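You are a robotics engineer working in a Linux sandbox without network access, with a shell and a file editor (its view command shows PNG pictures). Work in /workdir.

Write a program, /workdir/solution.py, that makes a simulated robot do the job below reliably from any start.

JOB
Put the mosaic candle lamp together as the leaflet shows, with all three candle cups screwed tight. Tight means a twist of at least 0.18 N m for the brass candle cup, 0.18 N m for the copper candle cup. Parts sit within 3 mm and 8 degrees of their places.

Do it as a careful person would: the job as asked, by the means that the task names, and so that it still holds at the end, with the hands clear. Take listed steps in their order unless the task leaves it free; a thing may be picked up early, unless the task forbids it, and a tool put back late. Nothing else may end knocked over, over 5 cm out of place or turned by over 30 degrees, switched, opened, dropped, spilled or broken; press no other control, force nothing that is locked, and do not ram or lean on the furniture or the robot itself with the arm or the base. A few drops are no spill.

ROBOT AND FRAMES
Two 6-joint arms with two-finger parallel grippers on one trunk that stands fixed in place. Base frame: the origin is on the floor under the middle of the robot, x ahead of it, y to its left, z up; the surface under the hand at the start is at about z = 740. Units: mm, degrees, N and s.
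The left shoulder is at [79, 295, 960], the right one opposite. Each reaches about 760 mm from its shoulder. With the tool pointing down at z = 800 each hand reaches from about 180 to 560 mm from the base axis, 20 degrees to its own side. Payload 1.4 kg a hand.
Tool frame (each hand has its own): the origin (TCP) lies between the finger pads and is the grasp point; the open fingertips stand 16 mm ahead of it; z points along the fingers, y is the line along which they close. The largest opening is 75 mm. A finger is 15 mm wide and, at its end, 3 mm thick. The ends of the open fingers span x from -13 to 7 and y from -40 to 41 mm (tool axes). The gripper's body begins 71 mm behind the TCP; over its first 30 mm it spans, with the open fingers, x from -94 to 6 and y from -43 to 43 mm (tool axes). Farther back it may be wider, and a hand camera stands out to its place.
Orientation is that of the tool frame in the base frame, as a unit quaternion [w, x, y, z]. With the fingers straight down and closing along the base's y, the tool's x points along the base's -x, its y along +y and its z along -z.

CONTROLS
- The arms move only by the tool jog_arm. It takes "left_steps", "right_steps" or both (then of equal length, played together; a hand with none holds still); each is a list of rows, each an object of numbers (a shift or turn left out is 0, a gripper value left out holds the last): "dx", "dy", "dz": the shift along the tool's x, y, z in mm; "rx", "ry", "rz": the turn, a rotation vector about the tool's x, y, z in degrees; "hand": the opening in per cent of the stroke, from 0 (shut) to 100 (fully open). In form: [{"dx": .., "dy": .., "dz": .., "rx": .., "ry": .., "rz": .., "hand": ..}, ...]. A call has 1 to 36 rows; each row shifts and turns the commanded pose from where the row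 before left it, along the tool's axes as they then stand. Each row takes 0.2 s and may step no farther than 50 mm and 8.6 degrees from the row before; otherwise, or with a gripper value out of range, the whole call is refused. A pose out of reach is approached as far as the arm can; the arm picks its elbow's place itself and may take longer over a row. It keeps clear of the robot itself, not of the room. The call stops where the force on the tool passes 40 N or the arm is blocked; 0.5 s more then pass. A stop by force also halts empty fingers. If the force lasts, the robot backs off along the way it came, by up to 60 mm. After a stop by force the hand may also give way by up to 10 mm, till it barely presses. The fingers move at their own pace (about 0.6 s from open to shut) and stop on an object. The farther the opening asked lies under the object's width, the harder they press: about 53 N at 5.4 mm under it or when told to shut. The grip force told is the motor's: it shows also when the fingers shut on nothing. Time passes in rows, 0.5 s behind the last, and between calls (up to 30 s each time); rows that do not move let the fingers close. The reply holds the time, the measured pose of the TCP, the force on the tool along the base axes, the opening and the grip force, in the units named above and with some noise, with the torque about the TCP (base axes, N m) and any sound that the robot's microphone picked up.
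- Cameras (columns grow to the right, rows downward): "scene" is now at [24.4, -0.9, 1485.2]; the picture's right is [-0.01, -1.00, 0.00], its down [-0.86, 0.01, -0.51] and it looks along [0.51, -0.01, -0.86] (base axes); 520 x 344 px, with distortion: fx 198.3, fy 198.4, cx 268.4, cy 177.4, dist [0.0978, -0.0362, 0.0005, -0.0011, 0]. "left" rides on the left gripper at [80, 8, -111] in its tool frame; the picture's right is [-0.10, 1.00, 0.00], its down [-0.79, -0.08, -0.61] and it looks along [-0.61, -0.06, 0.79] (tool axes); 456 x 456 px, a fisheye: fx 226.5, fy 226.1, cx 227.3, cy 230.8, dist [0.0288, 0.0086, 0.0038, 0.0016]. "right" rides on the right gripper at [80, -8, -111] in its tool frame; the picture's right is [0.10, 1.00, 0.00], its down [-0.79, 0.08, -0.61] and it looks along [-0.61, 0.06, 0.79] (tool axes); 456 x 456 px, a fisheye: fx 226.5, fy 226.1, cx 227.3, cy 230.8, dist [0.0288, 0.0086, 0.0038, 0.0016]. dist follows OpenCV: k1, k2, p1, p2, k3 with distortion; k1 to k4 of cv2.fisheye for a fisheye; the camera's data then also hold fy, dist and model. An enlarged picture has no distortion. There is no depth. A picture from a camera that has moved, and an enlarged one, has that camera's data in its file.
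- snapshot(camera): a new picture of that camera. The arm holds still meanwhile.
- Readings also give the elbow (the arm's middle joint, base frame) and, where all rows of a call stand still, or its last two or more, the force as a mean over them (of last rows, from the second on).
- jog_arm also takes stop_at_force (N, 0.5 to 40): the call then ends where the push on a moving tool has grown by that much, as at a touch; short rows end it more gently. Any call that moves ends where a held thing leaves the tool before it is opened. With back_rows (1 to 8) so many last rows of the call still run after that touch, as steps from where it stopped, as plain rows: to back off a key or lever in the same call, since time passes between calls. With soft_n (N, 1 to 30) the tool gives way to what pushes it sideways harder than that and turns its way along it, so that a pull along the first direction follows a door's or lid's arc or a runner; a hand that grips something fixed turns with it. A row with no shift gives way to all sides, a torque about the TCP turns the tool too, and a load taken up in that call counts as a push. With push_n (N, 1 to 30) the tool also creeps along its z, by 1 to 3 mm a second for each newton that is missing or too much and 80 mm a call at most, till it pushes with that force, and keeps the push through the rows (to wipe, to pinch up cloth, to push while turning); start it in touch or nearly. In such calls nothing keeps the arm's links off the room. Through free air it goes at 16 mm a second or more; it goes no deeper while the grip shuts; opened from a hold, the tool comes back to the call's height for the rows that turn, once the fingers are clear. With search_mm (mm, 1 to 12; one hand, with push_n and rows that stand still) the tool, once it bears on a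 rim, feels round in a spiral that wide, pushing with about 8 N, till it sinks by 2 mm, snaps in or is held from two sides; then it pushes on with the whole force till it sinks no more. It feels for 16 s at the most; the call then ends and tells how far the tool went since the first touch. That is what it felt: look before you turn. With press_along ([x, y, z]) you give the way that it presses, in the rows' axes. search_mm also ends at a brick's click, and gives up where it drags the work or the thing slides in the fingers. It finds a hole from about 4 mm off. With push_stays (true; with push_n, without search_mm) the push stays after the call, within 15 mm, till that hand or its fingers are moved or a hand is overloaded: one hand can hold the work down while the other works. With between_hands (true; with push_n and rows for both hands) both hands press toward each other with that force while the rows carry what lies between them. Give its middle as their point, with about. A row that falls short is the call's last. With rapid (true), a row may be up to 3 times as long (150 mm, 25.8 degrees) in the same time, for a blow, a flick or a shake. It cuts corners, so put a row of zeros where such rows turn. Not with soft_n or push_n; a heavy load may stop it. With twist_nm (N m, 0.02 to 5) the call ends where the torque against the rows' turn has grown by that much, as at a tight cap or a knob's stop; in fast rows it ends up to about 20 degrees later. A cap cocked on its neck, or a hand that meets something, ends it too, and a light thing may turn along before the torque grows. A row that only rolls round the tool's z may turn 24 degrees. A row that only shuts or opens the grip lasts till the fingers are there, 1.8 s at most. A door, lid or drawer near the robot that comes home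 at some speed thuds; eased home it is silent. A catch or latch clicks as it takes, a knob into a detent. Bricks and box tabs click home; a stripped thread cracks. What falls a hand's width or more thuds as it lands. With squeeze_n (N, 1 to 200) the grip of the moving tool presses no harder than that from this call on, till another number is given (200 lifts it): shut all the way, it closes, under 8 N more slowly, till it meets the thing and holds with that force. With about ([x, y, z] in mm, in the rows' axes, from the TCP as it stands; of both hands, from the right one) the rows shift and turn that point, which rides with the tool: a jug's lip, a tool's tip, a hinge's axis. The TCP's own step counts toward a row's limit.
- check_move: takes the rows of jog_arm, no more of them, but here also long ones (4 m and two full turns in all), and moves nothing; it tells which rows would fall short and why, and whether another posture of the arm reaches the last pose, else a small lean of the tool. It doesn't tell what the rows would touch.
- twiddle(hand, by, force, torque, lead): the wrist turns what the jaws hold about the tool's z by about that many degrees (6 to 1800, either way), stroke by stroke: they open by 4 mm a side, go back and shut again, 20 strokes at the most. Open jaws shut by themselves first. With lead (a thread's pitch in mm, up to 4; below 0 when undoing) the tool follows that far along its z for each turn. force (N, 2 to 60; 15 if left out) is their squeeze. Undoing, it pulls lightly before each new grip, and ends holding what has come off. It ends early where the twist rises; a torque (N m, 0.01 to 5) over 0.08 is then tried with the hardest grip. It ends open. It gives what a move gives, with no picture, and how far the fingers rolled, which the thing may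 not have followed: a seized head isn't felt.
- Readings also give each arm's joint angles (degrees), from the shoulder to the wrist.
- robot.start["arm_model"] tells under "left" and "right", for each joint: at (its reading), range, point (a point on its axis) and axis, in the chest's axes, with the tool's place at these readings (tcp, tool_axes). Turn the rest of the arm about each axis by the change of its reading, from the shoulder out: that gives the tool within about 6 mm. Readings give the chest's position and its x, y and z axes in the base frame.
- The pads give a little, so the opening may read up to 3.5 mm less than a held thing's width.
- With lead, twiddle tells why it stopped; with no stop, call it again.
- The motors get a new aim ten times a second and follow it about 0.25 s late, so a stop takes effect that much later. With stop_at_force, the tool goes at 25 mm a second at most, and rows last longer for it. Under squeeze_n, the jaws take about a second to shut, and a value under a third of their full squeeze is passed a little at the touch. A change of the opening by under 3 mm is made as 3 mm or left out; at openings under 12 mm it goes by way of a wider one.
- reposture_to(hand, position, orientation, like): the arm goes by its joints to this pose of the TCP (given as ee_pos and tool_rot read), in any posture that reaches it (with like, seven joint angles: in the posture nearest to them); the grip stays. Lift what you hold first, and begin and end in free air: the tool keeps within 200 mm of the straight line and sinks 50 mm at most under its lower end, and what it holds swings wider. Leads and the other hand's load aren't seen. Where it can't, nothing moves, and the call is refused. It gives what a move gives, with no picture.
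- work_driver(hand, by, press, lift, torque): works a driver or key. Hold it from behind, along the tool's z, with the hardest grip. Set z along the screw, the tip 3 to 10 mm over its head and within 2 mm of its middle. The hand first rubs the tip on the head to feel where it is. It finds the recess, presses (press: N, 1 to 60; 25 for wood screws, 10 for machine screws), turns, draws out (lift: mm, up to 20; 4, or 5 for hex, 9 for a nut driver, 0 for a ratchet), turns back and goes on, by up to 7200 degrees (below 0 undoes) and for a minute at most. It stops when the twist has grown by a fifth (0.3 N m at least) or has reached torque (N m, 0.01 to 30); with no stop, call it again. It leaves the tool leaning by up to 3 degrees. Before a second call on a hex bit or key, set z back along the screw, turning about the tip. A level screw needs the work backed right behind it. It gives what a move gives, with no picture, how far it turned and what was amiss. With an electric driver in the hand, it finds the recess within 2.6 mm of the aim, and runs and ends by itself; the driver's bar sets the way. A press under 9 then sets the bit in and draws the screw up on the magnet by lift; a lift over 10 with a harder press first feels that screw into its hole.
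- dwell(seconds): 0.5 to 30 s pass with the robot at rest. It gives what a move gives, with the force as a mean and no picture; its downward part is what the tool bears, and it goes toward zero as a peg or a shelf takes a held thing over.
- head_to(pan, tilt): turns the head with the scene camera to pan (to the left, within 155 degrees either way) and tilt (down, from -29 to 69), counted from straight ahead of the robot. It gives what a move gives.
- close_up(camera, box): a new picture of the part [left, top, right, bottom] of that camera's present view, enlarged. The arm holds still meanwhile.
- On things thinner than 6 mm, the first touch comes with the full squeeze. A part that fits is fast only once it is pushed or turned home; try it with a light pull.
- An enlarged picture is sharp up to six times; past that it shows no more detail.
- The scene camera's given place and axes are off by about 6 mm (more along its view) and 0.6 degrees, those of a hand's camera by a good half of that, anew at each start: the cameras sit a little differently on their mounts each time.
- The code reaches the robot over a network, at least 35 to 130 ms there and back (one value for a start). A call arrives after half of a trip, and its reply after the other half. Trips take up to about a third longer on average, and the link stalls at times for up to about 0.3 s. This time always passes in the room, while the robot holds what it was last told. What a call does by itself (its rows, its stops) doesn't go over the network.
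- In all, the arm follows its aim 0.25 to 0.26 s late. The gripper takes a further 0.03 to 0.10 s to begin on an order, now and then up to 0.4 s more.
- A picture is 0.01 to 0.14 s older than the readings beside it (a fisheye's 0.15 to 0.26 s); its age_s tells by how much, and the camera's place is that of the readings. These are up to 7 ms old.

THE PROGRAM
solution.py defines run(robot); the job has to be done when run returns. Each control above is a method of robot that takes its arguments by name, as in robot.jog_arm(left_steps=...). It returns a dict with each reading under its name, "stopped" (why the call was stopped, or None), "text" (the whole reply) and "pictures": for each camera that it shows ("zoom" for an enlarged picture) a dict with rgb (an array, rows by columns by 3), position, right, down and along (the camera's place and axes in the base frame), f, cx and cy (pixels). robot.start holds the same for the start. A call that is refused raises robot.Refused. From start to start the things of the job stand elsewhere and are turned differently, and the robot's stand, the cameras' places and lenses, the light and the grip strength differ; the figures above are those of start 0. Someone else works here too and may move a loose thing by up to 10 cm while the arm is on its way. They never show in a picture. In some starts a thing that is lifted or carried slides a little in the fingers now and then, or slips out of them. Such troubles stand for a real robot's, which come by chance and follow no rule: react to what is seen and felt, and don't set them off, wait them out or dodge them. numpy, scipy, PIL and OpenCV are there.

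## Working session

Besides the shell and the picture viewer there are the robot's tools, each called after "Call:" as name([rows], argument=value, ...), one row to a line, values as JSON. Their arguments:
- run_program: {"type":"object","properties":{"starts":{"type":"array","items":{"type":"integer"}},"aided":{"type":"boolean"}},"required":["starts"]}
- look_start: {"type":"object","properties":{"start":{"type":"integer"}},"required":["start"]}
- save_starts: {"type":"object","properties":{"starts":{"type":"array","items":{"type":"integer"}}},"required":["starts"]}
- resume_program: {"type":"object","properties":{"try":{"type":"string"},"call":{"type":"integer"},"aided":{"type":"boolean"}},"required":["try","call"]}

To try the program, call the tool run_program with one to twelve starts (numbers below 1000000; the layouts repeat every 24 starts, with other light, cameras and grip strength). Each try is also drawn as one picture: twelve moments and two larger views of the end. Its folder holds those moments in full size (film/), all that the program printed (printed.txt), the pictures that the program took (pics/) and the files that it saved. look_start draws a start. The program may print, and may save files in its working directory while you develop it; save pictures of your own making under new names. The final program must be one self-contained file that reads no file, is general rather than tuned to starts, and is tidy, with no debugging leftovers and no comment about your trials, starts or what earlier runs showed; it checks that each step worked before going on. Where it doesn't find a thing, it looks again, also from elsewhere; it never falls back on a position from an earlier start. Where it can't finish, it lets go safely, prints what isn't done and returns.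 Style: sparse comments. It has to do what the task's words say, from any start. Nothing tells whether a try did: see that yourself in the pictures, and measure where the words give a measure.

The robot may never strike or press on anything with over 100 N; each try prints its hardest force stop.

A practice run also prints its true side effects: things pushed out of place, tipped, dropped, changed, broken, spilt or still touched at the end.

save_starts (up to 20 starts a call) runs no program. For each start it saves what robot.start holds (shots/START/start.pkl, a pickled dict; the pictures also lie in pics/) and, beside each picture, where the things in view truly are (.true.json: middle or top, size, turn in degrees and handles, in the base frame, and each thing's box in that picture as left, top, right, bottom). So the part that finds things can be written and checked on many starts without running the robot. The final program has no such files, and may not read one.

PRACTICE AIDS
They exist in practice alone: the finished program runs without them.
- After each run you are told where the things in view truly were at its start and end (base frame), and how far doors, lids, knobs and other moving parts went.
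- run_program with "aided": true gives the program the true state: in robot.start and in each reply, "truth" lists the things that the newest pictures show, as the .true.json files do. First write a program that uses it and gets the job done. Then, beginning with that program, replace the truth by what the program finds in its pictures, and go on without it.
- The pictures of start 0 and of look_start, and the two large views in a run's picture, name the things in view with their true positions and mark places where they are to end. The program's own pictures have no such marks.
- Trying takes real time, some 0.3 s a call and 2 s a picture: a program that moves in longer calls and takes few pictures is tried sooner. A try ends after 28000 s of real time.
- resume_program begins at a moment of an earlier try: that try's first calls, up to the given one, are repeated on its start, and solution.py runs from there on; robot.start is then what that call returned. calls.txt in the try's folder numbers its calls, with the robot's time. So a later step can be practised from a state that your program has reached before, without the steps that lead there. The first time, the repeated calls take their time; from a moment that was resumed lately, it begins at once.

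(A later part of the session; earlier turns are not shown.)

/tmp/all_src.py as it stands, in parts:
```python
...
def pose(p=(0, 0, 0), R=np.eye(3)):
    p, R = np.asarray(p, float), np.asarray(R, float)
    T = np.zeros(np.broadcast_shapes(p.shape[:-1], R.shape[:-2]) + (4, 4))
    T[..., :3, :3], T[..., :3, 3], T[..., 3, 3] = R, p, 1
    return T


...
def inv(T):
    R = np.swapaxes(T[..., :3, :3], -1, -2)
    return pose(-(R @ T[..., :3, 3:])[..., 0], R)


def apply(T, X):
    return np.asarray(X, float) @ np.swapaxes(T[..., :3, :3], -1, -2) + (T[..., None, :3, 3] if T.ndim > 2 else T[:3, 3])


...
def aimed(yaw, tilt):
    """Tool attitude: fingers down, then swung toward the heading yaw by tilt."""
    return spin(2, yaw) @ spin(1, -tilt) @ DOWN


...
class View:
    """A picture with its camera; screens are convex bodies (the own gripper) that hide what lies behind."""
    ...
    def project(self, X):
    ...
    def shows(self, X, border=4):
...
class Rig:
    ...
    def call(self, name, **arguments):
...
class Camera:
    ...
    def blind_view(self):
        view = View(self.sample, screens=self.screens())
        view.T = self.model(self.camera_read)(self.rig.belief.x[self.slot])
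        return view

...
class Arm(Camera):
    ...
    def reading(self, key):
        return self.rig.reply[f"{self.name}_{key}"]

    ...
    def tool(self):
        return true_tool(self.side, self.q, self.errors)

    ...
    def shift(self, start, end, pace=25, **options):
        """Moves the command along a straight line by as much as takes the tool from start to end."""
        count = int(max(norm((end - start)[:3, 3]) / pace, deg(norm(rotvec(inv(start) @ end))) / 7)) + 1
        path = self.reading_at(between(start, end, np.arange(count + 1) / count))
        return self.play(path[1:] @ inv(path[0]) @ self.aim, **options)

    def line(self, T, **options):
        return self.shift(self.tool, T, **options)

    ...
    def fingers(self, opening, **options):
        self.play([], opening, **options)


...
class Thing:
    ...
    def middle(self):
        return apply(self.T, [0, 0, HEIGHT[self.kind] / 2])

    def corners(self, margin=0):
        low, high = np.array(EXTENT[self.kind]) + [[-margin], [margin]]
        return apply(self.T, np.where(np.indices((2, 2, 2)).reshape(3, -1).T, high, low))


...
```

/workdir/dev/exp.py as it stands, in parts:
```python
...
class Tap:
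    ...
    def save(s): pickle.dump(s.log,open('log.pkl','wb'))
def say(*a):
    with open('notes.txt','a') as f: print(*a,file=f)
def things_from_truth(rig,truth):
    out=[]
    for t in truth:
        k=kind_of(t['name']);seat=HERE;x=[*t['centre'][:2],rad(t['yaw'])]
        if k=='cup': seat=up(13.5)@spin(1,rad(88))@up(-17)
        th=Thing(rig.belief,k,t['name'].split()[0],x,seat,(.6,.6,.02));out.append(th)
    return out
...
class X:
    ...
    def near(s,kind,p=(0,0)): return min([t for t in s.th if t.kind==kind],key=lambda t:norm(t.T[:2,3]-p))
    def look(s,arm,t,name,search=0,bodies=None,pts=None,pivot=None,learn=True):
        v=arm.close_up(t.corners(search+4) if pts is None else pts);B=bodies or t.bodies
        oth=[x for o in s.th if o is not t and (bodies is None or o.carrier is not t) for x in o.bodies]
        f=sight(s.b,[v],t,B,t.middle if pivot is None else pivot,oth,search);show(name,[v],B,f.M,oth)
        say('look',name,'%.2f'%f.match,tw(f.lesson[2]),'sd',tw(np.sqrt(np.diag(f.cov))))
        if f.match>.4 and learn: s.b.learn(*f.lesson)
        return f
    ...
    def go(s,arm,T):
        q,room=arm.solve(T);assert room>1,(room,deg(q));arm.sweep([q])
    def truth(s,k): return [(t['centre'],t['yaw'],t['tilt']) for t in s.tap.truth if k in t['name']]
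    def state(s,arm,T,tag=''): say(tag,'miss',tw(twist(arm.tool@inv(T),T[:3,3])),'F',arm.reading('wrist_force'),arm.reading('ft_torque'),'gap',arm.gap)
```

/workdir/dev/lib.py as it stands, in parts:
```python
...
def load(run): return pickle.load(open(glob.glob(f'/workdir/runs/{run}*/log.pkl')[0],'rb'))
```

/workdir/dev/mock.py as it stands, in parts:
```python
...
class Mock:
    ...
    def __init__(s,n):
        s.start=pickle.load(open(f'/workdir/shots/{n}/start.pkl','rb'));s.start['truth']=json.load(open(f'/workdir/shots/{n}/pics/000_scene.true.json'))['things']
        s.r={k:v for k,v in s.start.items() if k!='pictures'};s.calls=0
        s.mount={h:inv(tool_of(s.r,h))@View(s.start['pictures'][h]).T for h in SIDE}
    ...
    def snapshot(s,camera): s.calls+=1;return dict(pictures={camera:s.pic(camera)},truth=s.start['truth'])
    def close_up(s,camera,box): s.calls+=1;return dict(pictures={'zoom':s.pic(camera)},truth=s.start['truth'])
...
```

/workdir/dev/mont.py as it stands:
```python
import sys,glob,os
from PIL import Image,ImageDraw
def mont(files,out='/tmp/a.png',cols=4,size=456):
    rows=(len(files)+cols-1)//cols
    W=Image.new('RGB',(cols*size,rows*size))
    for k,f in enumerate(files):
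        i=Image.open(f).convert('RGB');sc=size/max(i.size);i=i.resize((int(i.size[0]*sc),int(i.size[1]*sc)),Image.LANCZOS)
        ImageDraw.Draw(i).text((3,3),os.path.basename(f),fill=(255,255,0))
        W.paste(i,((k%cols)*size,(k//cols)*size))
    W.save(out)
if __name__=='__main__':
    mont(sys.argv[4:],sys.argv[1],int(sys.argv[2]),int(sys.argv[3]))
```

```bash
cd /workdir; cat > solution.py <<'E'
import sys; sys.path.insert(0,'/workdir/dev')
from exp import *
def run(robot):
    tap=Tap(robot);rig=Rig(tap);b=rig.belief;L,R=rig.arms
    th=things_from_truth(rig,tap.truth);x=X(rig,th);foot=th[0];bar=x.near('bar')
    def vis(arm,name,n=3,s=6):
        v=arm.blind_view();c=[t for t in th if t.kind not in('cup','bar','foot') and v.shows(t.corners()).all() and abs(v.project(t.middle)-228).max()<150]
        for i,t in enumerate(sorted(c,key=lambda t:norm(t.middle-v.eye))[:n]): x.look(arm,t,f'{name}{i}',s if i==0 else 5)
    try:
        R.line(up(20)@R.tool);x.go(R,pose([230,-480,1050])@aimed(rad(-45),rad(20)))
        L.line(up(20)@L.tool);x.go(L,pose([450,300,930])@aimed(0,rad(-10)));vis(L,'a',3,25)
        x.go(L,pose([430,250,900])@aimed(rad(90),rad(-25)));vis(L,'b',2,10)
        x.go(L,pose([450,300,900])@aimed(rad(-90),rad(-25)));vis(L,'c',2)
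        x.go(L,pose([400,280,880])@aimed(0,rad(40)));vis(L,'d',2)
        for gap in (75,40,0):
            L.fingers(gap,rest=3);v=L.close_up(apply(L.tool,[[0,-gap/2-8,20],[0,gap/2+8,20],[-20,0,-20],[10,0,-20]]))
            pickle.dump((v.picture,v.T,L.tool,L.gap),open(f'fing{gap}.pkl','wb'))
        pan=x.near('pan',(447,292))
        for tilt in (0,-25,40):
            G=pose([340,260,775])@aimed(rad(0),rad(tilt))
            x.go(L,up(70)@G);L.line(G,rest=3);x.look(L,pan,f't{tilt}',3) if L.blind_view().shows(pan.middle[None])[0] else say('unseen')
            out=[]
            for z in np.arange(764,746,-1.5):
                T=pose([340,260,z])@aimed(rad(0),rad(tilt));L.shift(T@HERE if 0 else up(1.5)@T,T,rest=2);out.append((round(L.tool[2,3]-740,1),L.reading('wrist_force')[2]))
            L.shift(T,up(-6)@T,rest=2);out.append((round(L.tool[2,3]-740,1),L.reading('wrist_force')[2]))
            say('touch',tilt,[(float(a),c) for a,c in out]);L.line(up(70)@G)
        # bar by its end
        L.fingers(55)
        G=bar.T@pose([95,0,19])@aimed(np.pi,rad(20))@pose([3,0,0]);x.go(L,up(70)@G);x.look(L,bar,'bar',5)
        G=bar.T@pose([95,0,20])@aimed(np.pi,rad(20))@pose([3,0,0])@pose([-4,0,0]);L.line(up(20)@G,rest=3);L.line(G,pace=8,rest=2);x.state(L,G,'bar')
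        L.fingers(0);x.state(L,G,'shut');L.line(up(60)@G,pace=8,rest=3);x.state(L,up(60)@G,'lifted');L.snapshot();say(x.truth('bar'))
        rig.call('dwell',seconds=8);L.snapshot();say(x.truth('bar'),L.reading('mean force'))
        L.line(G,pace=8);L.fingers(55);L.line(up(60)@G)
        G=bar.T@pose([0,0,19])@aimed(np.pi,0)@pose([3,0,0]);L.line(up(60)@G,rest=3);x.look(L,bar,'bar2',15)
        G=bar.T@pose([0,0,19])@aimed(np.pi,0)@pose([3,0,0]);L.line(up(20)@G,rest=3);L.line(G,pace=8,rest=2);L.fingers(0);x.state(L,G,'shut')
        L.line(up(60)@G,pace=8,rest=5);x.state(L,up(60)@G,'lifted');L.snapshot();say(x.truth('bar'),L.reading('mean force'))
        L.line(G,pace=8);L.fingers(50);L.line(up(230)@G)
        # foot by the rod
        G=pose(foot.T[:3,3]+[0,0,150])@aimed(rad(-30),rad(20))@pose([3,0,0]);x.go(L,up(70)@G);x.look(L,foot,'foot',5)
        G=pose(foot.T[:3,3]+[0,0,150])@aimed(rad(-30),rad(20))@pose([3,0,0]);L.line(G,pace=10,rest=3);L.fingers(0);x.state(L,G,'shut')
        for dz in (10,10,10,10):
            L.shift(G,up(dz)@G,pace=5,rest=4);x.state(L,G,'lift');L.snapshot();say(x.truth('foot'))
        G2=pose([-70,-40,0])@G;L.shift(G,G2,pace=10,rest=4);x.state(L,G2,'moved');L.snapshot();say(x.truth('foot'))
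        L.line(up(-1)@G2,pace=5,rest=3);x.state(L,G2,'down');L.fingers(50);L.line(up(70)@G2)
    finally: tap.save()
E
python3 dev/mock.py 3
```

```text
Traceback (most recent call last):
  File "/workdir/dev/mock.py", line 35, in <module>
    m=Mock(int(n));runpy.run_path('/workdir/solution.py')['run'](m);print(n,m.calls)
                   ~~~~~~~~~~~~~~~~~~~~~~~~~~~~~~~~~~~~~~~~~~~~~^^^
  File "/workdir/solution.py", line 11, in run
    L.line(up(20)@L.tool);x.go(L,pose([450,300,930])@aimed(0,rad(-10)));vis(L,'a',3,25)
                          ~~~~^^^^^^^^^^^^^^^^^^^^^^^^^^^^^^^^^^^^^^^^^
  File "/workdir/dev/exp.py", line 42, in go
    q,room=arm.solve(T);assert room>1,(room,deg(q));arm.sweep([q])
                               ^^^^^^
AssertionError: (np.float64(-6.672163326511617), array([ 0.  , 51.8 , 44.12, 94.67, 90.  ,  0.  ]))
```

Call:
run_program(starts=[3], aided=true)

```text
start 3: the program crashed; ended at 5 s after 3 calls; force stops 0; side effects: none; picture: runs/013_start3/film.png
truly, at the start (base frame, mm): lamp foot middle [365.0, 64.0, 826.0], turned -66.0 degrees; brass bell middle [394.0, -120.0, 753.0], turned 3.0 degrees; painted ball middle [577.0, 135.0, 762.0], turned -16.0 degrees; arm bar middle [420.0, 420.0, 752.0], turned 169.0 degrees; brass column middle [503.0, -72.0, 762.0], turned -124.0 degrees; drip pan middle [550.0, 303.0, 746.0], turned -149.0 degrees; short candle middle [649.0, -326.0, 761.0], turned -90.0 degrees; blue mosaic shade middle [686.0, -25.0, 780.0], turned 2.0 degrees; drip pan middle [447.0, 292.0, 746.0], turned 169.0 degrees; short candle middle [445.0, -370.0, 761.0], turned -3.0 degrees; blue mosaic shade middle [511.0, -233.0, 780.0], turned -2.0 degrees; drip pan middle [643.0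, 308.0, 746.0], turned 176.0 degrees; short candle middle [495.0, 27.0, 761.0], turned -115.0 degrees; red mosaic shade middle [273.0, -326.0, 780.0], turned -57.0 degrees; brass candle cup middle [634.0, 45.0, 754.0], turned 88.0 degrees; brass candle cup middle [474.0, -143.0, 754.0], turned -166.0 degrees
truly, at the end (base frame, mm): lamp foot middle [365.0, 64.0, 826.0], turned -66.0 degrees; brass bell middle [394.0, -120.0, 753.0], turned 3.0 degrees; painted ball middle [577.0, 135.0, 762.0], turned -16.0 degrees; arm bar middle [420.0, 420.0, 752.0], turned 169.0 degrees; brass column middle [503.0, -72.0, 762.0], turned -124.0 degrees; drip pan middle [550.0, 303.0, 746.0], turned -149.0 degrees; short candle middle [649.0, -326.0, 761.0], turned -90.0 degrees; blue mosaic shade middle [686.0, -25.0, 780.0], turned 2.0 degrees; drip pan middle [447.0, 292.0, 746.0], turned 169.0 degrees; short candle middle [445.0, -370.0, 761.0], turned -3.0 degrees; blue mosaic shade middle [511.0, -233.0, 780.0], turned -2.0 degrees; drip pan middle [643.0, 308.0, 746.0], turned 176.0 degrees; short candle middle [495.0, 27.0, 761.0], turned -115.0 degrees; red mosaic shade middle [273.0, -326.0, 780.0], turned -57.0 degrees; brass candle cup middle [634.0, 45.0, 754.0], turned 88.0 degrees; brass candle cup middle [474.0, -143.0, 754.0], turned -166.0 degrees
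Traceback (most recent call last):
  File "solution.py", line 11, in run
    L.line(up(20)@L.tool);x.go(L,pose([450,300,930])@aimed(0,rad(-10)));vis(L,'a',3,25)
                          ~~~~^^^^^^^^^^^^^^^^^^^^^^^^^^^^^^^^^^^^^^^^^
  File "/workdir/dev/exp.py", line 42, in go
    q,room=arm.solve(T);assert room>1,(room,deg(q));arm.sweep([q])
                               ^^^^^^
AssertionError: (np.float64(-6.672163326511617), array([ 0.  , 51.8 , 44.12, 94.67, 90.  ,  0.  ]))
```

```bash
cd /workdir/runs/013*; cut -c1-260 notes.txt | sed 's/ sd \[.*//'; cat > /tmp/m.py <<'E'
import sys; sys.path.insert(0,'/workdir/dev')
from lib import *
ims=[]
for g in (75,40,0):
    p,T,tool,gap=pickle.load(open(f'fing{g}.pkl','rb'));v=View(p);v.T=T;im=cv2.resize(v.rgb,None,fx=1.4,fy=1.4,interpolation=cv2.INTER_CUBIC)
    im=(255*(im/255.)**.6).astype(np.uint8)
    for s in (1,-1):
        P=v.project(apply(tool,[(x,s*gap/2,z) for x,z in((7,-20),(7,0),(7,8),(7,16),(-8,16),(-13,16),(-13,0))]))*1.4
        cv2.polylines(im,[P.round().astype(np.int32)],False,(255,0,255),1,cv2.LINE_AA)
        for u in P: cv2.circle(im,tuple(u.round().astype(int)),2,(255,255,0),-1)
    ims.append(im)
for n in ('bar','bar2','foot'): ims.append(cv2.resize(cv2.imread(n+'.png')[...,::-1],(638,638)))
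save(ims)
E
python3 /tmp/m.py
```

```text
cut: notes.txt: No such file or directory
Traceback (most recent call last):
  File "/tmp/m.py", line 5, in <module>
    p,T,tool,gap=pickle.load(open(f'fing{g}.pkl','rb'));v=View(p);v.T=T;im=cv2.resize(v.rgb,None,fx=1.4,fy=1.4,interpolation=cv2.INTER_CUBIC)
                             ~~~~^^^^^^^^^^^^^^^^^^^^^
FileNotFoundError: [Errno 2] No such file or directory: 'fing75.pkl'
```

View /tmp/a.png

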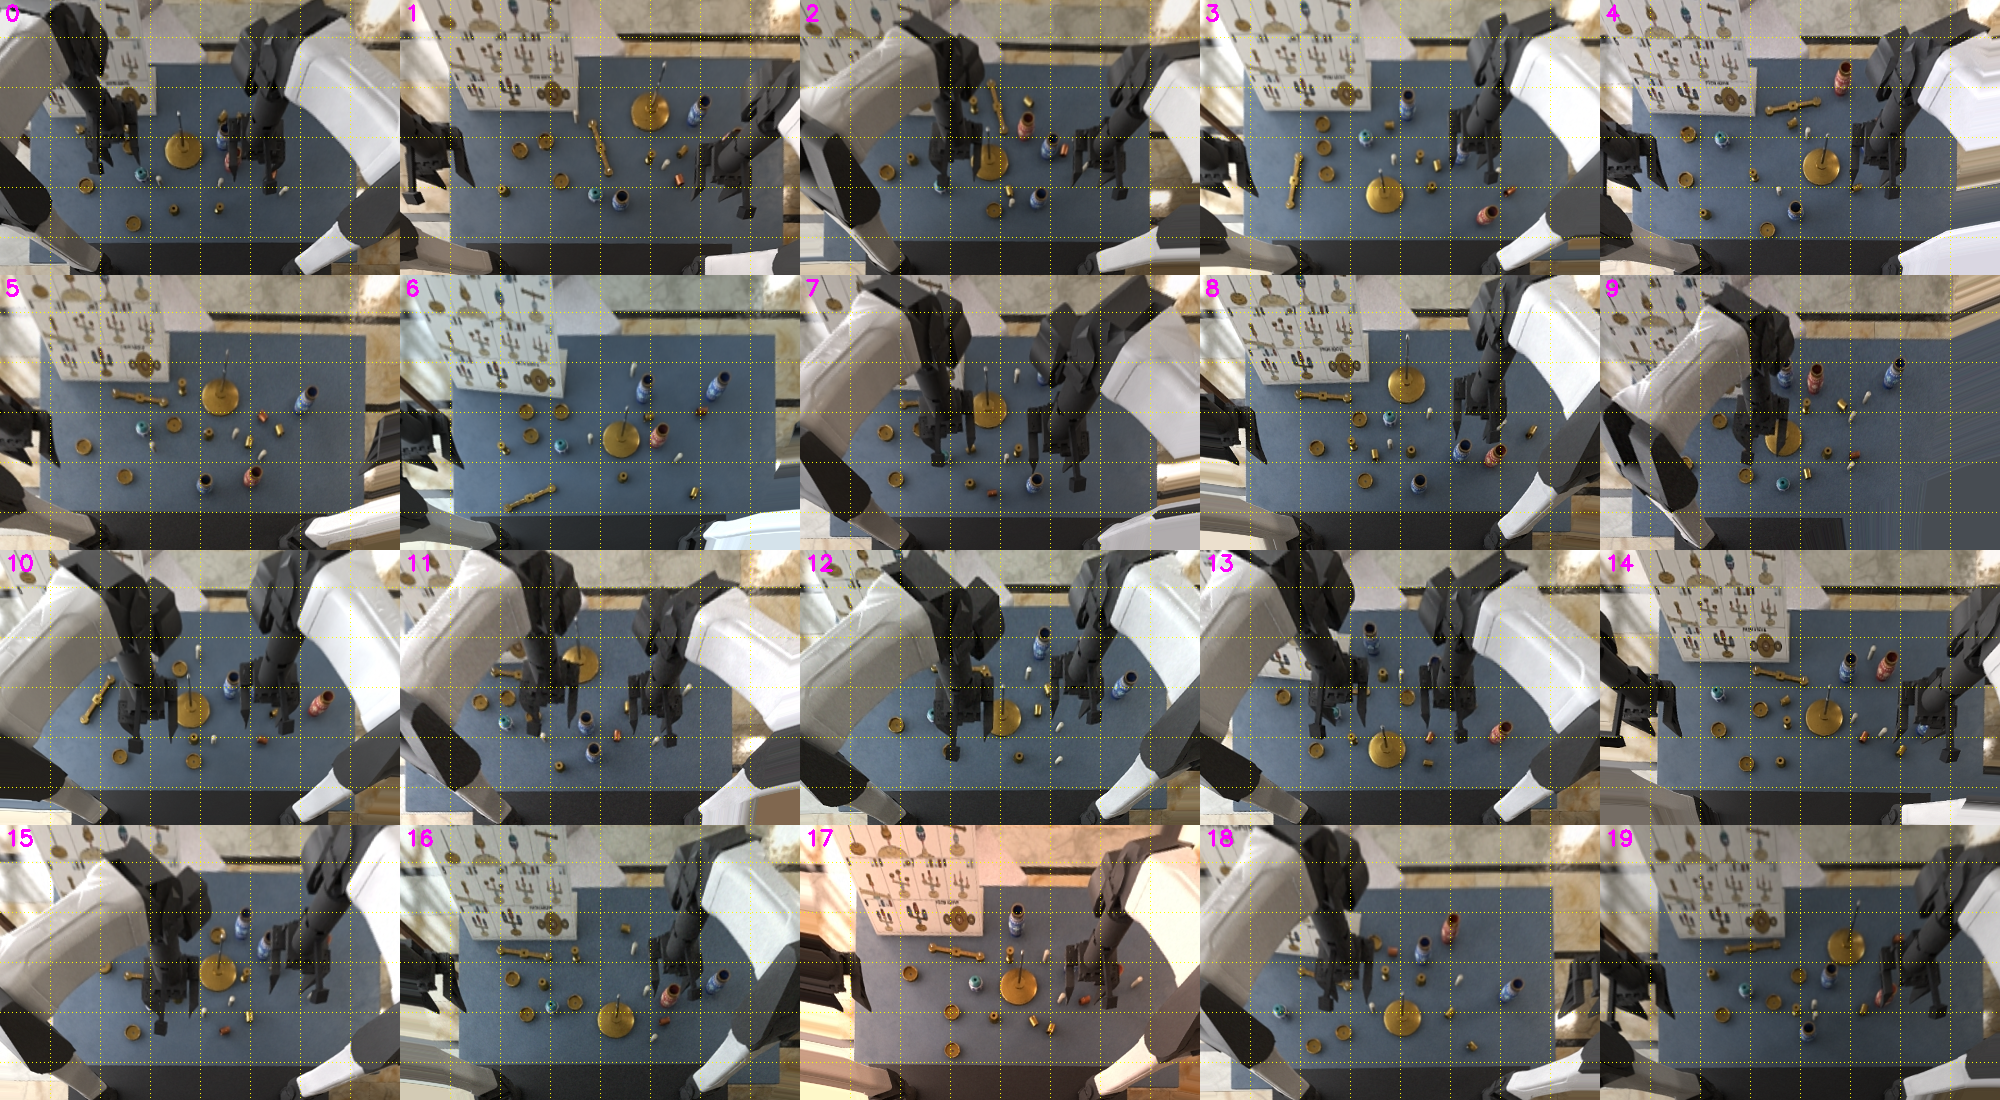

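```bash
cd /workdir; sed -i 's/pose(\[450,300,930\])@aimed(0,rad(-10))/pose([420,300,920])@aimed(0,rad(5))/; s/pose(\[340,260,775\])@aimed(rad(0),rad(tilt))/pose([320,280,775])@aimed(rad(0 if tilt>=0 else 70),rad(tilt))/; s/T=pose(\[340,260,z\])@aimed(rad(0),rad(tilt))/T=up(z-775)@G/' solution.py; python3 dev/mock.py 3 2>&1 | tail -8
```

```text
                   ~~~~~~~~~~~~~~~~~~~~~~~~~~~~~~~~~~~~~~~~~~~~~^^^
  File "/workdir/solution.py", line 32, in run
    rig.call('dwell',seconds=8);L.snapshot();say(x.truth('bar'),L.reading('mean force'))
                                                                ~~~~~~~~~^^^^^^^^^^^^^^
  File "/tmp/all_src.py", line 573, in reading
    return self.rig.reply[f"{self.name}_{key}"]
           ~~~~~~~~~~~~~~^^^^^^^^^^^^^^^^^^^^^^
KeyError: 'left_mean force'
```

```bash
cd /workdir; sed -i "s/s.r={k:v for k,v in s.start.items() if k!='pictures'};/s.r={k:v for k,v in s.start.items() if k!='pictures'};s.r['left_mean force']=s.r['right_mean force']=[0,0,0];/" dev/mock.py; python3 dev/mock.py 3 2>&1 | tail -8
```

```text
3 111
```

Call:
run_program(starts=[3], aided=true)

```text
start 3: the program ran to its end; ended at 159 s after 112 calls; force stops 1, the hardest at 62 N; side effects: none; picture: runs/014_start3/film.png
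truly, at the start (base frame, mm): lamp foot middle [365.0, 64.0, 826.0], turned -66.0 degrees; brass bell middle [394.0, -120.0, 753.0], turned 3.0 degrees; painted ball middle [577.0, 135.0, 762.0], turned -16.0 degrees; arm bar middle [420.0, 420.0, 752.0], turned 169.0 degrees; brass column middle [503.0, -72.0, 762.0], turned -124.0 degrees; drip pan middle [550.0, 303.0, 746.0], turned -149.0 degrees; short candle middle [649.0, -326.0, 761.0], turned -90.0 degrees; blue mosaic shade middle [686.0, -25.0, 780.0], turned 2.0 degrees; drip pan middle [447.0, 292.0, 746.0], turned 169.0 degrees; short candle middle [445.0, -370.0, 761.0], turned -3.0 degrees; blue mosaic shade middle [511.0, -233.0, 780.0], turned -2.0 degrees; drip pan middle [643.0, 308.0, 746.0], turned 176.0 degrees; short candle middle [495.0, 27.0, 761.0], turned -115.0 degrees; red mosaic shade middle [273.0, -326.0, 780.0], turned -57.0 degrees; brass candle cup middle [634.0, 45.0, 754.0], turned 88.0 degrees; brass candle cup middle [474.0, -143.0, 754.0], turned -166.0 degrees
truly, at the end (base frame, mm): lamp foot middle [288.0, 36.0, 826.0], turned -67.0 degrees; brass bell middle [394.0, -120.0, 753.0], turned 3.0 degrees; painted ball middle [577.0, 135.0, 762.0], turned -16.0 degrees; arm bar middle [419.0, 419.0, 752.0], turned 169.0 degrees; brass column middle [503.0, -72.0, 762.0], turned -124.0 degrees; drip pan middle [550.0, 303.0, 746.0], turned -149.0 degrees; short candle middle [649.0, -326.0, 761.0], turned -90.0 degrees; blue mosaic shade middle [686.0, -25.0, 780.0], turned 2.0 degrees; drip pan middle [447.0, 292.0, 746.0], turned 169.0 degrees; short candle middle [445.0, -370.0, 761.0], turned -3.0 degrees; blue mosaic shade middle [511.0, -233.0, 780.0], turned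 -2.0 degrees; drip pan middle [643.0, 308.0, 746.0], turned 176.0 degrees; short candle middle [495.0, 27.0, 761.0], turned -115.0 degrees; red mosaic shade middle [273.0, -326.0, 780.0], turned -57.0 degrees; brass candle cup middle [634.0, 45.0, 754.0], turned 88.0 degrees; brass candle cup middle [474.0, -143.0, 754.0], turned -166.0 degrees
```

```bash
cd /workdir/runs/014*; cut -c1-260 notes.txt | sed 's/ sd \[.*//'; python3 /tmp/m.py
```

```text
look a0 0.85 [-8.36 -0.81 -6.74 -0.1   3.21 -0.08]
look a1 0.85 [ 2.69 -0.68 -0.37  0.07 -0.25 -0.47]
look a2 0.82 [ 2.31  0.08  0.17  0.03  0.01 -0.02]
look b0 0.79 [-0.67  1.61  1.59  0.34  0.31  0.04]
look b1 0.85 [-0.6  -1.14  5.99 -1.17 -0.33 -0.2 ]
look c0 0.85 [-0.97  0.07  0.77  0.09  0.15 -0.04]
look c1 0.90 [ 1.6  -0.38  0.96  0.4  -0.13 -0.07]
look d0 0.80 [ 2.34 -0.81 -2.92 -0.01 -0.08 -0.02]
look d1 0.82 [ 0.62  0.22 -0.7   0.11  0.18 -0.01]
unseen
touch 0 [(34.8, 1.3), (32.4, 0.0), (31.8, 2.1), (30.1, 0.9), (28.2, 1.1), (27.5, 0.8), (25.4, 0.8), (23.7, 1.4), (22.7, 0.8), (20.8, 0.6), (19.0, 0.4), (17.8, 1.1), (15.5, 15.7)]
look t-25 0.82 [-0.2  -1.32  1.01  0.15 -0.17 -0.03]
touch -25 [(34.7, 1.2), (33.0, -0.5), (31.4, 1.4), (30.6, 1.1), (28.4, 1.5), (27.0, 1.4), (25.8, -0.1), (24.0, 1.0), (22.4, 1.8), (20.5, 0.2), (19.7, 1.6), (18.1, 1.6), (16.1, 10.1)]
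   STOP 57 jog_arm stopped in row 3 (left hand): the force on the tool passed its limit at 62 N (the readings are from after the stop) (hand on the robot's body); the commanded pose is now the measured one
look t40 0.68 [ 0.47 -0.64  0.78  0.1   0.08  0.01]
touch 40 [(82.0, -0.6), (82.0, 0.2), (82.0, 1.1), (82.0, 0.3), (82.0, 0.1), (82.0, 0.4), (82.0, -0.4), (82.0, -0.3), (82.0, -0.1), (82.0, 0.6), (82.0, -0.3), (82.0, 0.8), (82.0, -0.2)]
look bar 0.79 [-1.53 -0.97 -0.77 -0.19 -0.15  0.3 ]
bar miss [-0.17  0.16 -0.17 -0.17  0.02 -0.14] F [-0.8, -0.4, 0.2] [0.05, 0.01, 0.05] gap 55.4
shut miss [ 0.14 -0.28 -0.34 -0.05 -0.   -0.23] F [-1.5, 1.2, 6.7] [-0.09, 0.03, -0.03] gap 31.0
lifted miss [-0.59 -0.88 -3.66  0.05 -0.13 -0.21] F [1.0, 0.7, -3.1] [0.04, 0.02, 0.04] gap 31.0
[([416.0, 419.0, 782.0], 169.0, 16)]
[([417.0, 419.0, 782.0], 169.0, 16)] [0.27, 0.56, -3.13]
look bar2 0.70 [-1.43 -0.58 -0.28 -0.   -0.02 -0.  ]
shut miss [-0.22 -0.18 -0.16 -0.06  0.13  0.2 ] F [-0.4, 0.3, 3.5] [-0.11, -0.15, 0.03] gap 30.0
lifted miss [ 1.53 -0.16 -6.65 -0.07  0.13  0.2 ] F [1.0, 0.1, -3.7] [-0.04, -0.03, 0.01] gap 30.0
[([421.0, 420.0, 805.0], 169.0, 0)] [0.67, 0.2, -4.13]
look foot 0.88 [-0.95  0.72 -0.01  0.1   0.   -0.11]
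shut miss [-0.42  0.51  2.03 -0.3  -0.2   0.14] F [0.1, -1.7, 1.0] [0.26, -0.09, 0.04] gap 7.3
lift miss [-2.35  3.1   4.49  0.46  0.42  0.23] F [-2.6, 1.5, -15.8] [-0.14, -0.11, -0.06] gap 7.3
[([362.0, 68.0, 827.0], -67.0, 1)]
lift miss [-6.74  6.3  10.39  1.47  1.92  0.3 ] F [-1.8, 1.8, -18.6] [-0.05, 0.02, -0.02] gap 7.3
[([356.0, 73.0, 833.0], -67.0, 3)]
lift miss [-6.37  5.99 18.17  1.53  2.02  0.19] F [-1.0, 0.4, -17.3] [-0.03, -0.01, -0.03] gap 7.3
[([356.0, 73.0, 840.0], -67.0, 3)]
lift miss [-6.12  5.48 27.87  1.53  2.02  0.19] F [-0.6, -0.7, -18.4] [0.03, -0.01, -0.06] gap 7.3
[([357.0, 73.0, 849.0], -67.0, 3)]
moved miss [-4.31  5.21 32.06  1.84  1.57  0.01] F [1.5, -1.3, -16.9] [-0.04, -0.01, -0.05] gap 7.3
[([290.0, 33.0, 854.0], -67.0, 3)]
down miss [-6.34  7.84  3.89  1.05  1.09  0.24] F [-2.2, 1.6, -0.5] [-0.3, -0.24, -0.01] gap 7.3
```

View /tmp/a.png

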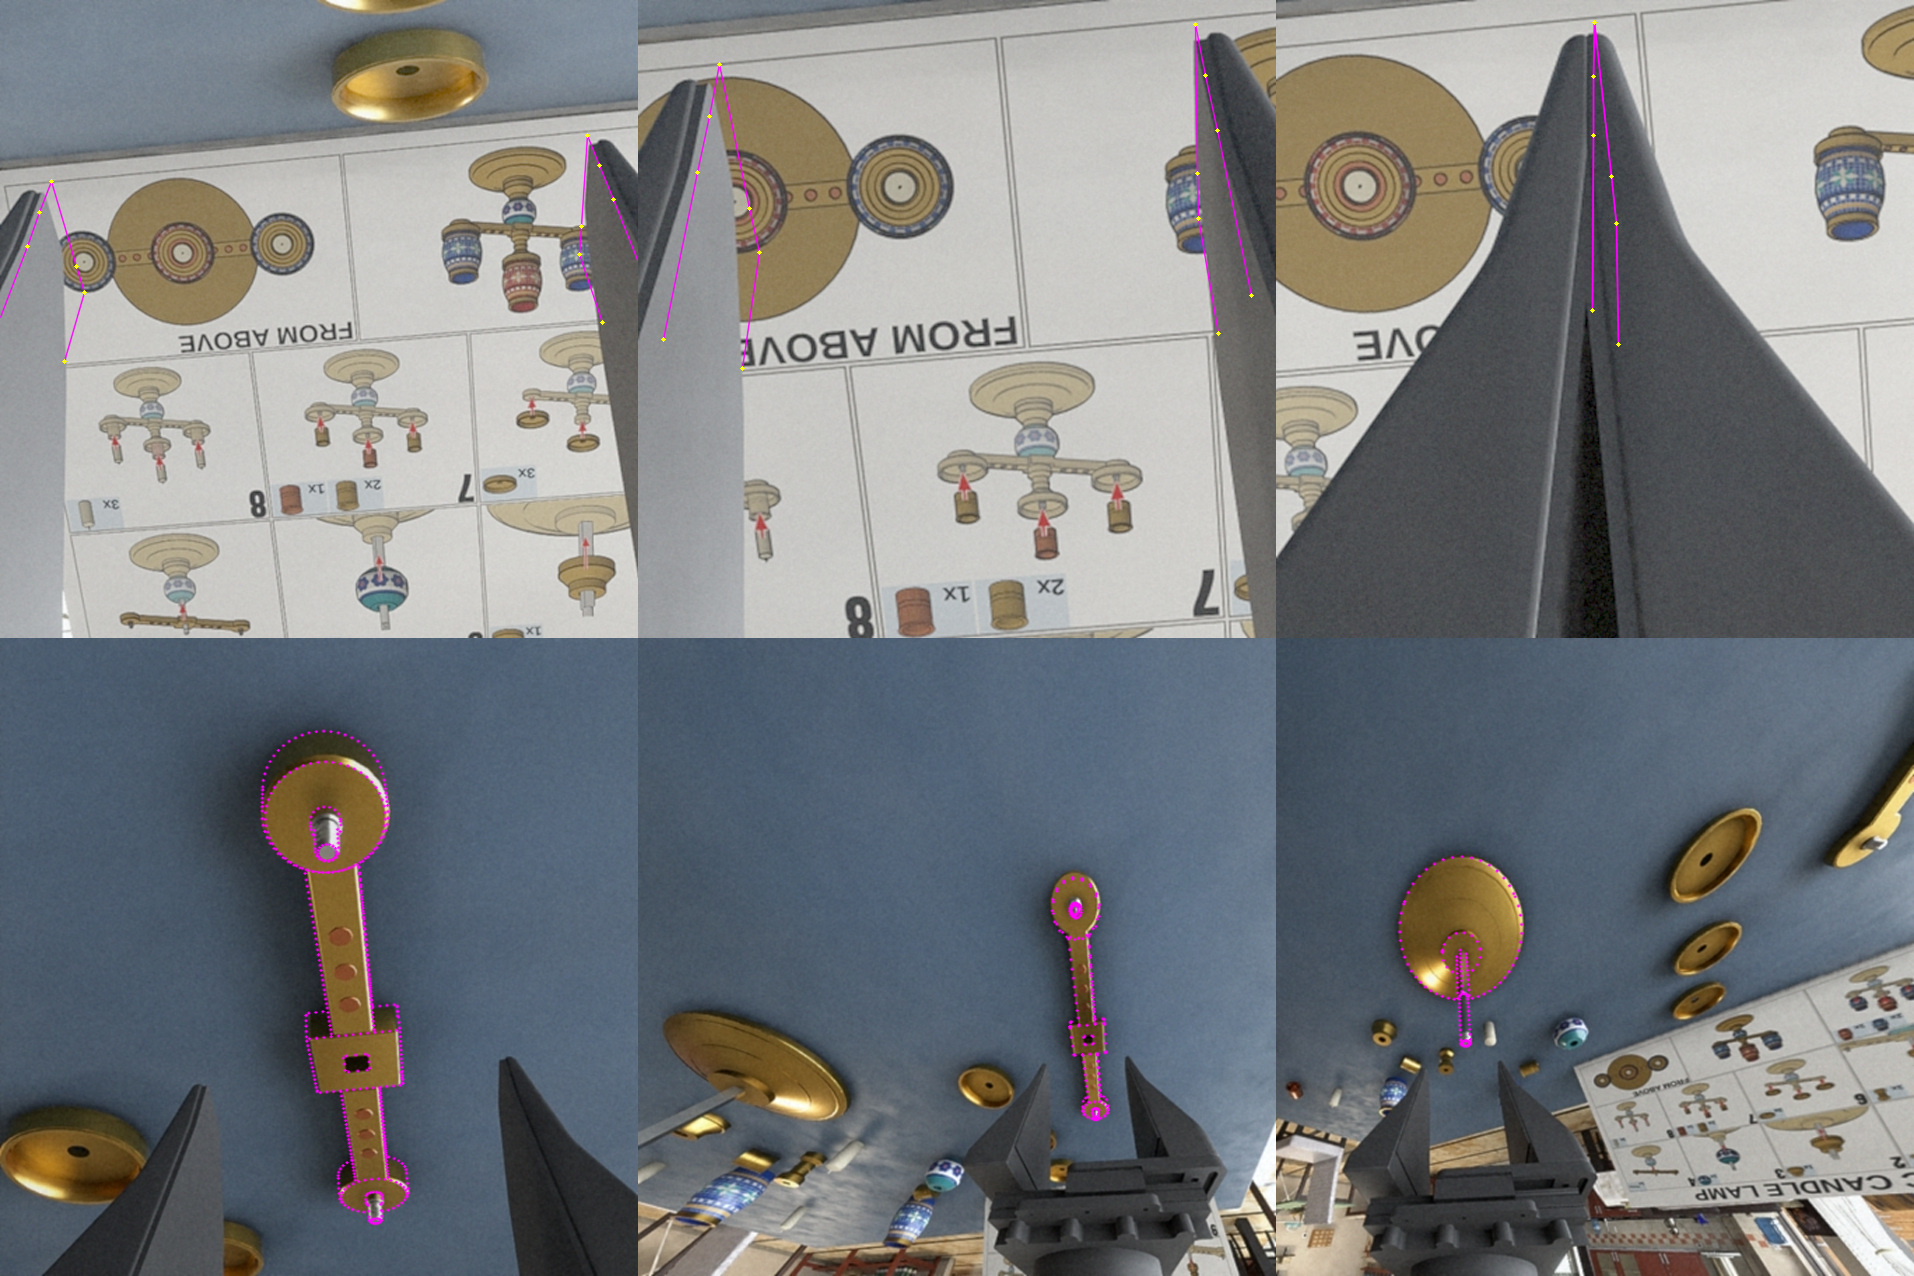

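```bash
cd /workdir/runs/014*; ls film; python3 ../../dev/mont.py /tmp/a.png 2 800 $(ls film/* | sed -n '5p;6p;7p;13p'); python3 - <<'E'
import pickle
L=pickle.load(open('log.pkl','rb'))
for i in (56,57,58,60): print(L[i][0],L[i][2]['text'][:700] if i in(57,60) else L[i][2].get('left_ee_pos'))
print({k:v for k,v in L[0][2].items() if k not in('pictures','truth','text','arm_model')}.keys())
E
```

```text
00_0s.png
01_12s.png
02_24s.png
03_42s.png
04_55s.png
05_67s.png
06_77s.png
07_90s.png
08_101s.png
09_128s.png
10_145s.png
11_159s.png
jog_arm [322.7, 279.6, 833.9]
jog_arm time: 77.4
left_ee_pos: [315.1, 279.8, 811.6]
left_tool_rot: [0.288, 0.006, 0.958, -0.003]
left_wrist_force: [0.5, 1.0, 5.2]
left_ft_torque: [-0.02, 1.01, -0.09]
left_finger_gap: 0.0
left_grip_force: 0.1
left_joint angles: [5.5, -6.6, 0.0, 157.8, -4.6, 92.5, 4.0]
left_elbow: [49.9, 301.0, 1222.1]
right_ee_pos: [230.6, -479.3, 1052.3]
right_tool_rot: [0.155, 0.378, 0.91, -0.074]
right_wrist_force: [0.7, -0.7, -0.2]
right_ft_torque: [0.01, 0.01, -0.03]
right_finger_gap: 74.9
right_grip_force: 0.0
right_joint angles: [-45.8, -11.6, 0.0, 98.2, 73.7, 90.7, -0.8]
right_elbow: [37.0, -276.0, 1218.8]
left joints allow a turn about the tool's z of: [130.0, -120.0]
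chest position: [-0.1, -0.1, 959.9]

close_up None
jog_arm time: 80.0
left_ee_pos: [314.8, 279.7, 813.2]
left_tool_rot: [0.288, 0.006, 0.958, -0.003]
left_wrist_force: [-0.6, 0.7, 0.2]
left_mean force: [-1.0, 0.09, 0.64]
left_ft_torque: [0.03, 0.02, 0.02]
left_finger_gap: 0.0
left_grip_force: 0.0
left_joint angles: [5.5, -7.1, 0.0, 157.8, -4.1, 92.5, 4.0]
left_elbow: [47.0, 301.0, 1222.0]
right_ee_pos: [230.6, -479.3, 1052.3]
right_tool_rot: [0.155, 0.378, 0.91, -0.074]
right_wrist_force: [0.4, 0.4, 0.6]
right_mean force: [-0.08, -0.18, -0.01]
right_ft_torque: [-0.02, -0.01, 0.0]
right_finger_gap: 74.9
right_grip_force: 0.0
right_joint angles: [-45.8, -11.6, 0.0, 98.2, 73.7, 90.7, -0.8]
right_elbow: [37.0, -276.0, 1218.8]
left joints allow a turn ab
dict_keys(['stopped', 'time', 'left_ee_pos', 'left_tool_rot', 'left_wrist_force', 'left_ft_torque', 'left_finger_gap', 'left_grip_force', 'left_joint angles', 'left_elbow', 'right_ee_pos', 'right_tool_rot', 'right_wrist_force', 'right_ft_torque', 'right_finger_gap', 'right_grip_force', 'right_joint angles', 'right_elbow', 'chest position', 'chest axes', 'head pan, tilt'])
```

View /tmp/a.png

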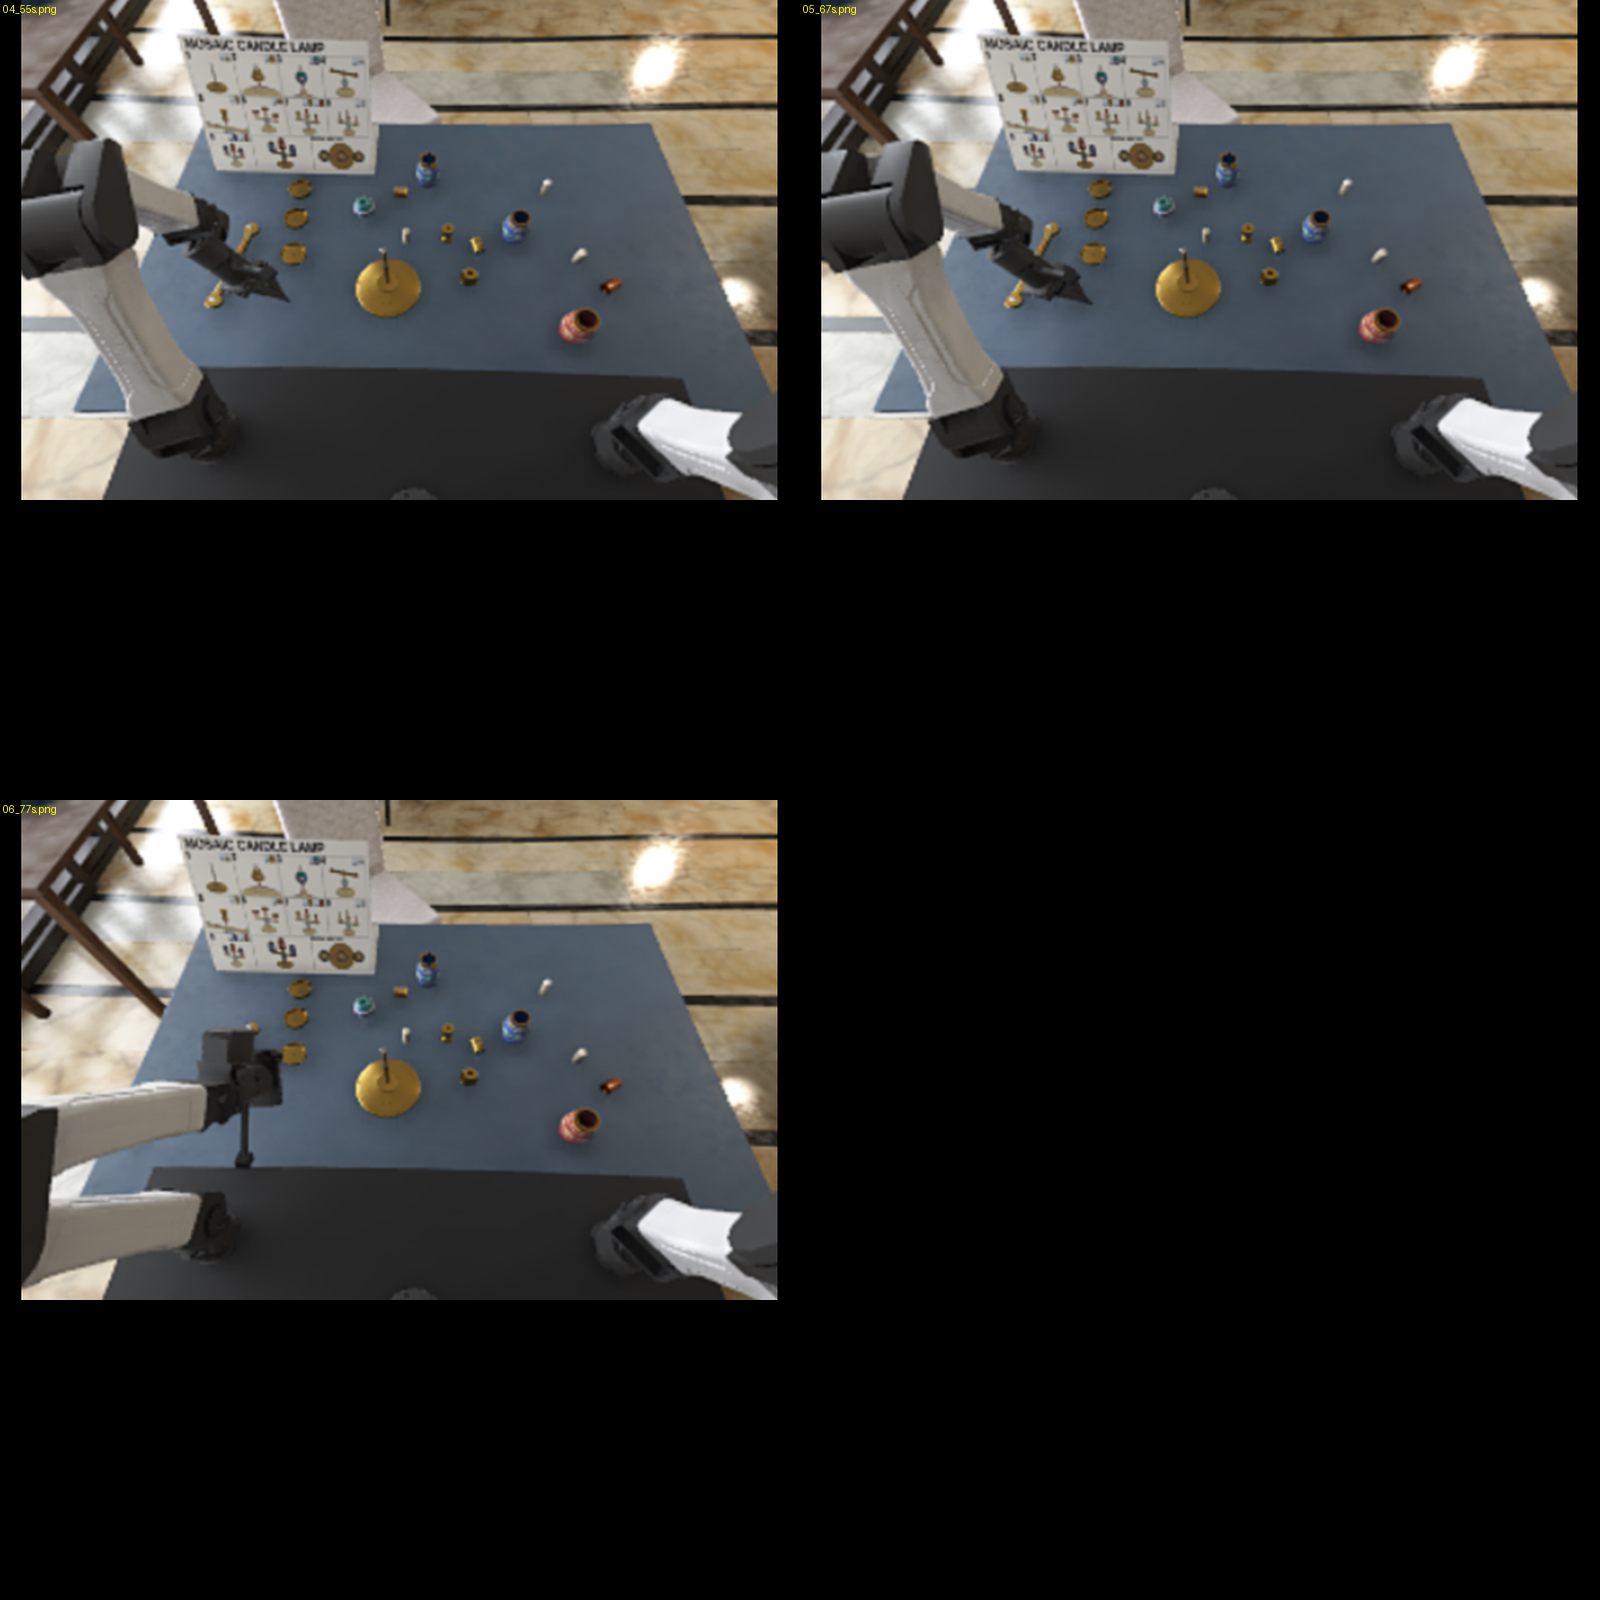

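```bash
cd /workdir/dev; cat > /tmp/m.py <<'E'
import sys; sys.path.insert(0,'/workdir/dev')
from lib import *
P=pickle.load(open('cam2_009_start4.pkl','rb'));P0,_=pickle.load(open('cam_009_start4.pkl','rb'))
c=[]
for o,o0 in zip(P,P0):
    if o and o['match']>.6:
        v=View(o0['pic'],inv(o['M']));c.append((v.T[0,2]+.5*v.T[0,1]*0,v))
c.sort(key=lambda a:a[0]);ims=[]
X,Y,Z=150,420,893
for _,v in c[:6]:
    im=cv2.resize((255*(v.rgb/255.)**.6).astype(np.uint8),None,fx=1.4,fy=1.4)
    for a,b in (((X,-Y,Z),(X,Y,Z)),((X,-Y,740),(X,Y,740)),((X,Y,740),(X,Y,Z)),((X,-Y,740),(X,-Y,Z)),((X,Y,Z),(-100,Y,Z)),((X,-Y,Z),(-100,-Y,Z))):
        for u in v.project(np.linspace(a,b,40))*1.4: cv2.circle(im,tuple(u.round().astype(int)),1,(255,0,255),-1)
    ims.append(im);print(v.eye)
save(ims)
E
python3 /tmp/m.py
```

```text
[ 388.61   21.98 1065.  ]
[ 407.44 -197.57 1049.32]
[ 281.29 -259.77  991.26]
[ 445.88  355.6  1102.45]
[ 374.7   286.56 1059.29]
[ 448.28  227.2  1027.6 ]
```

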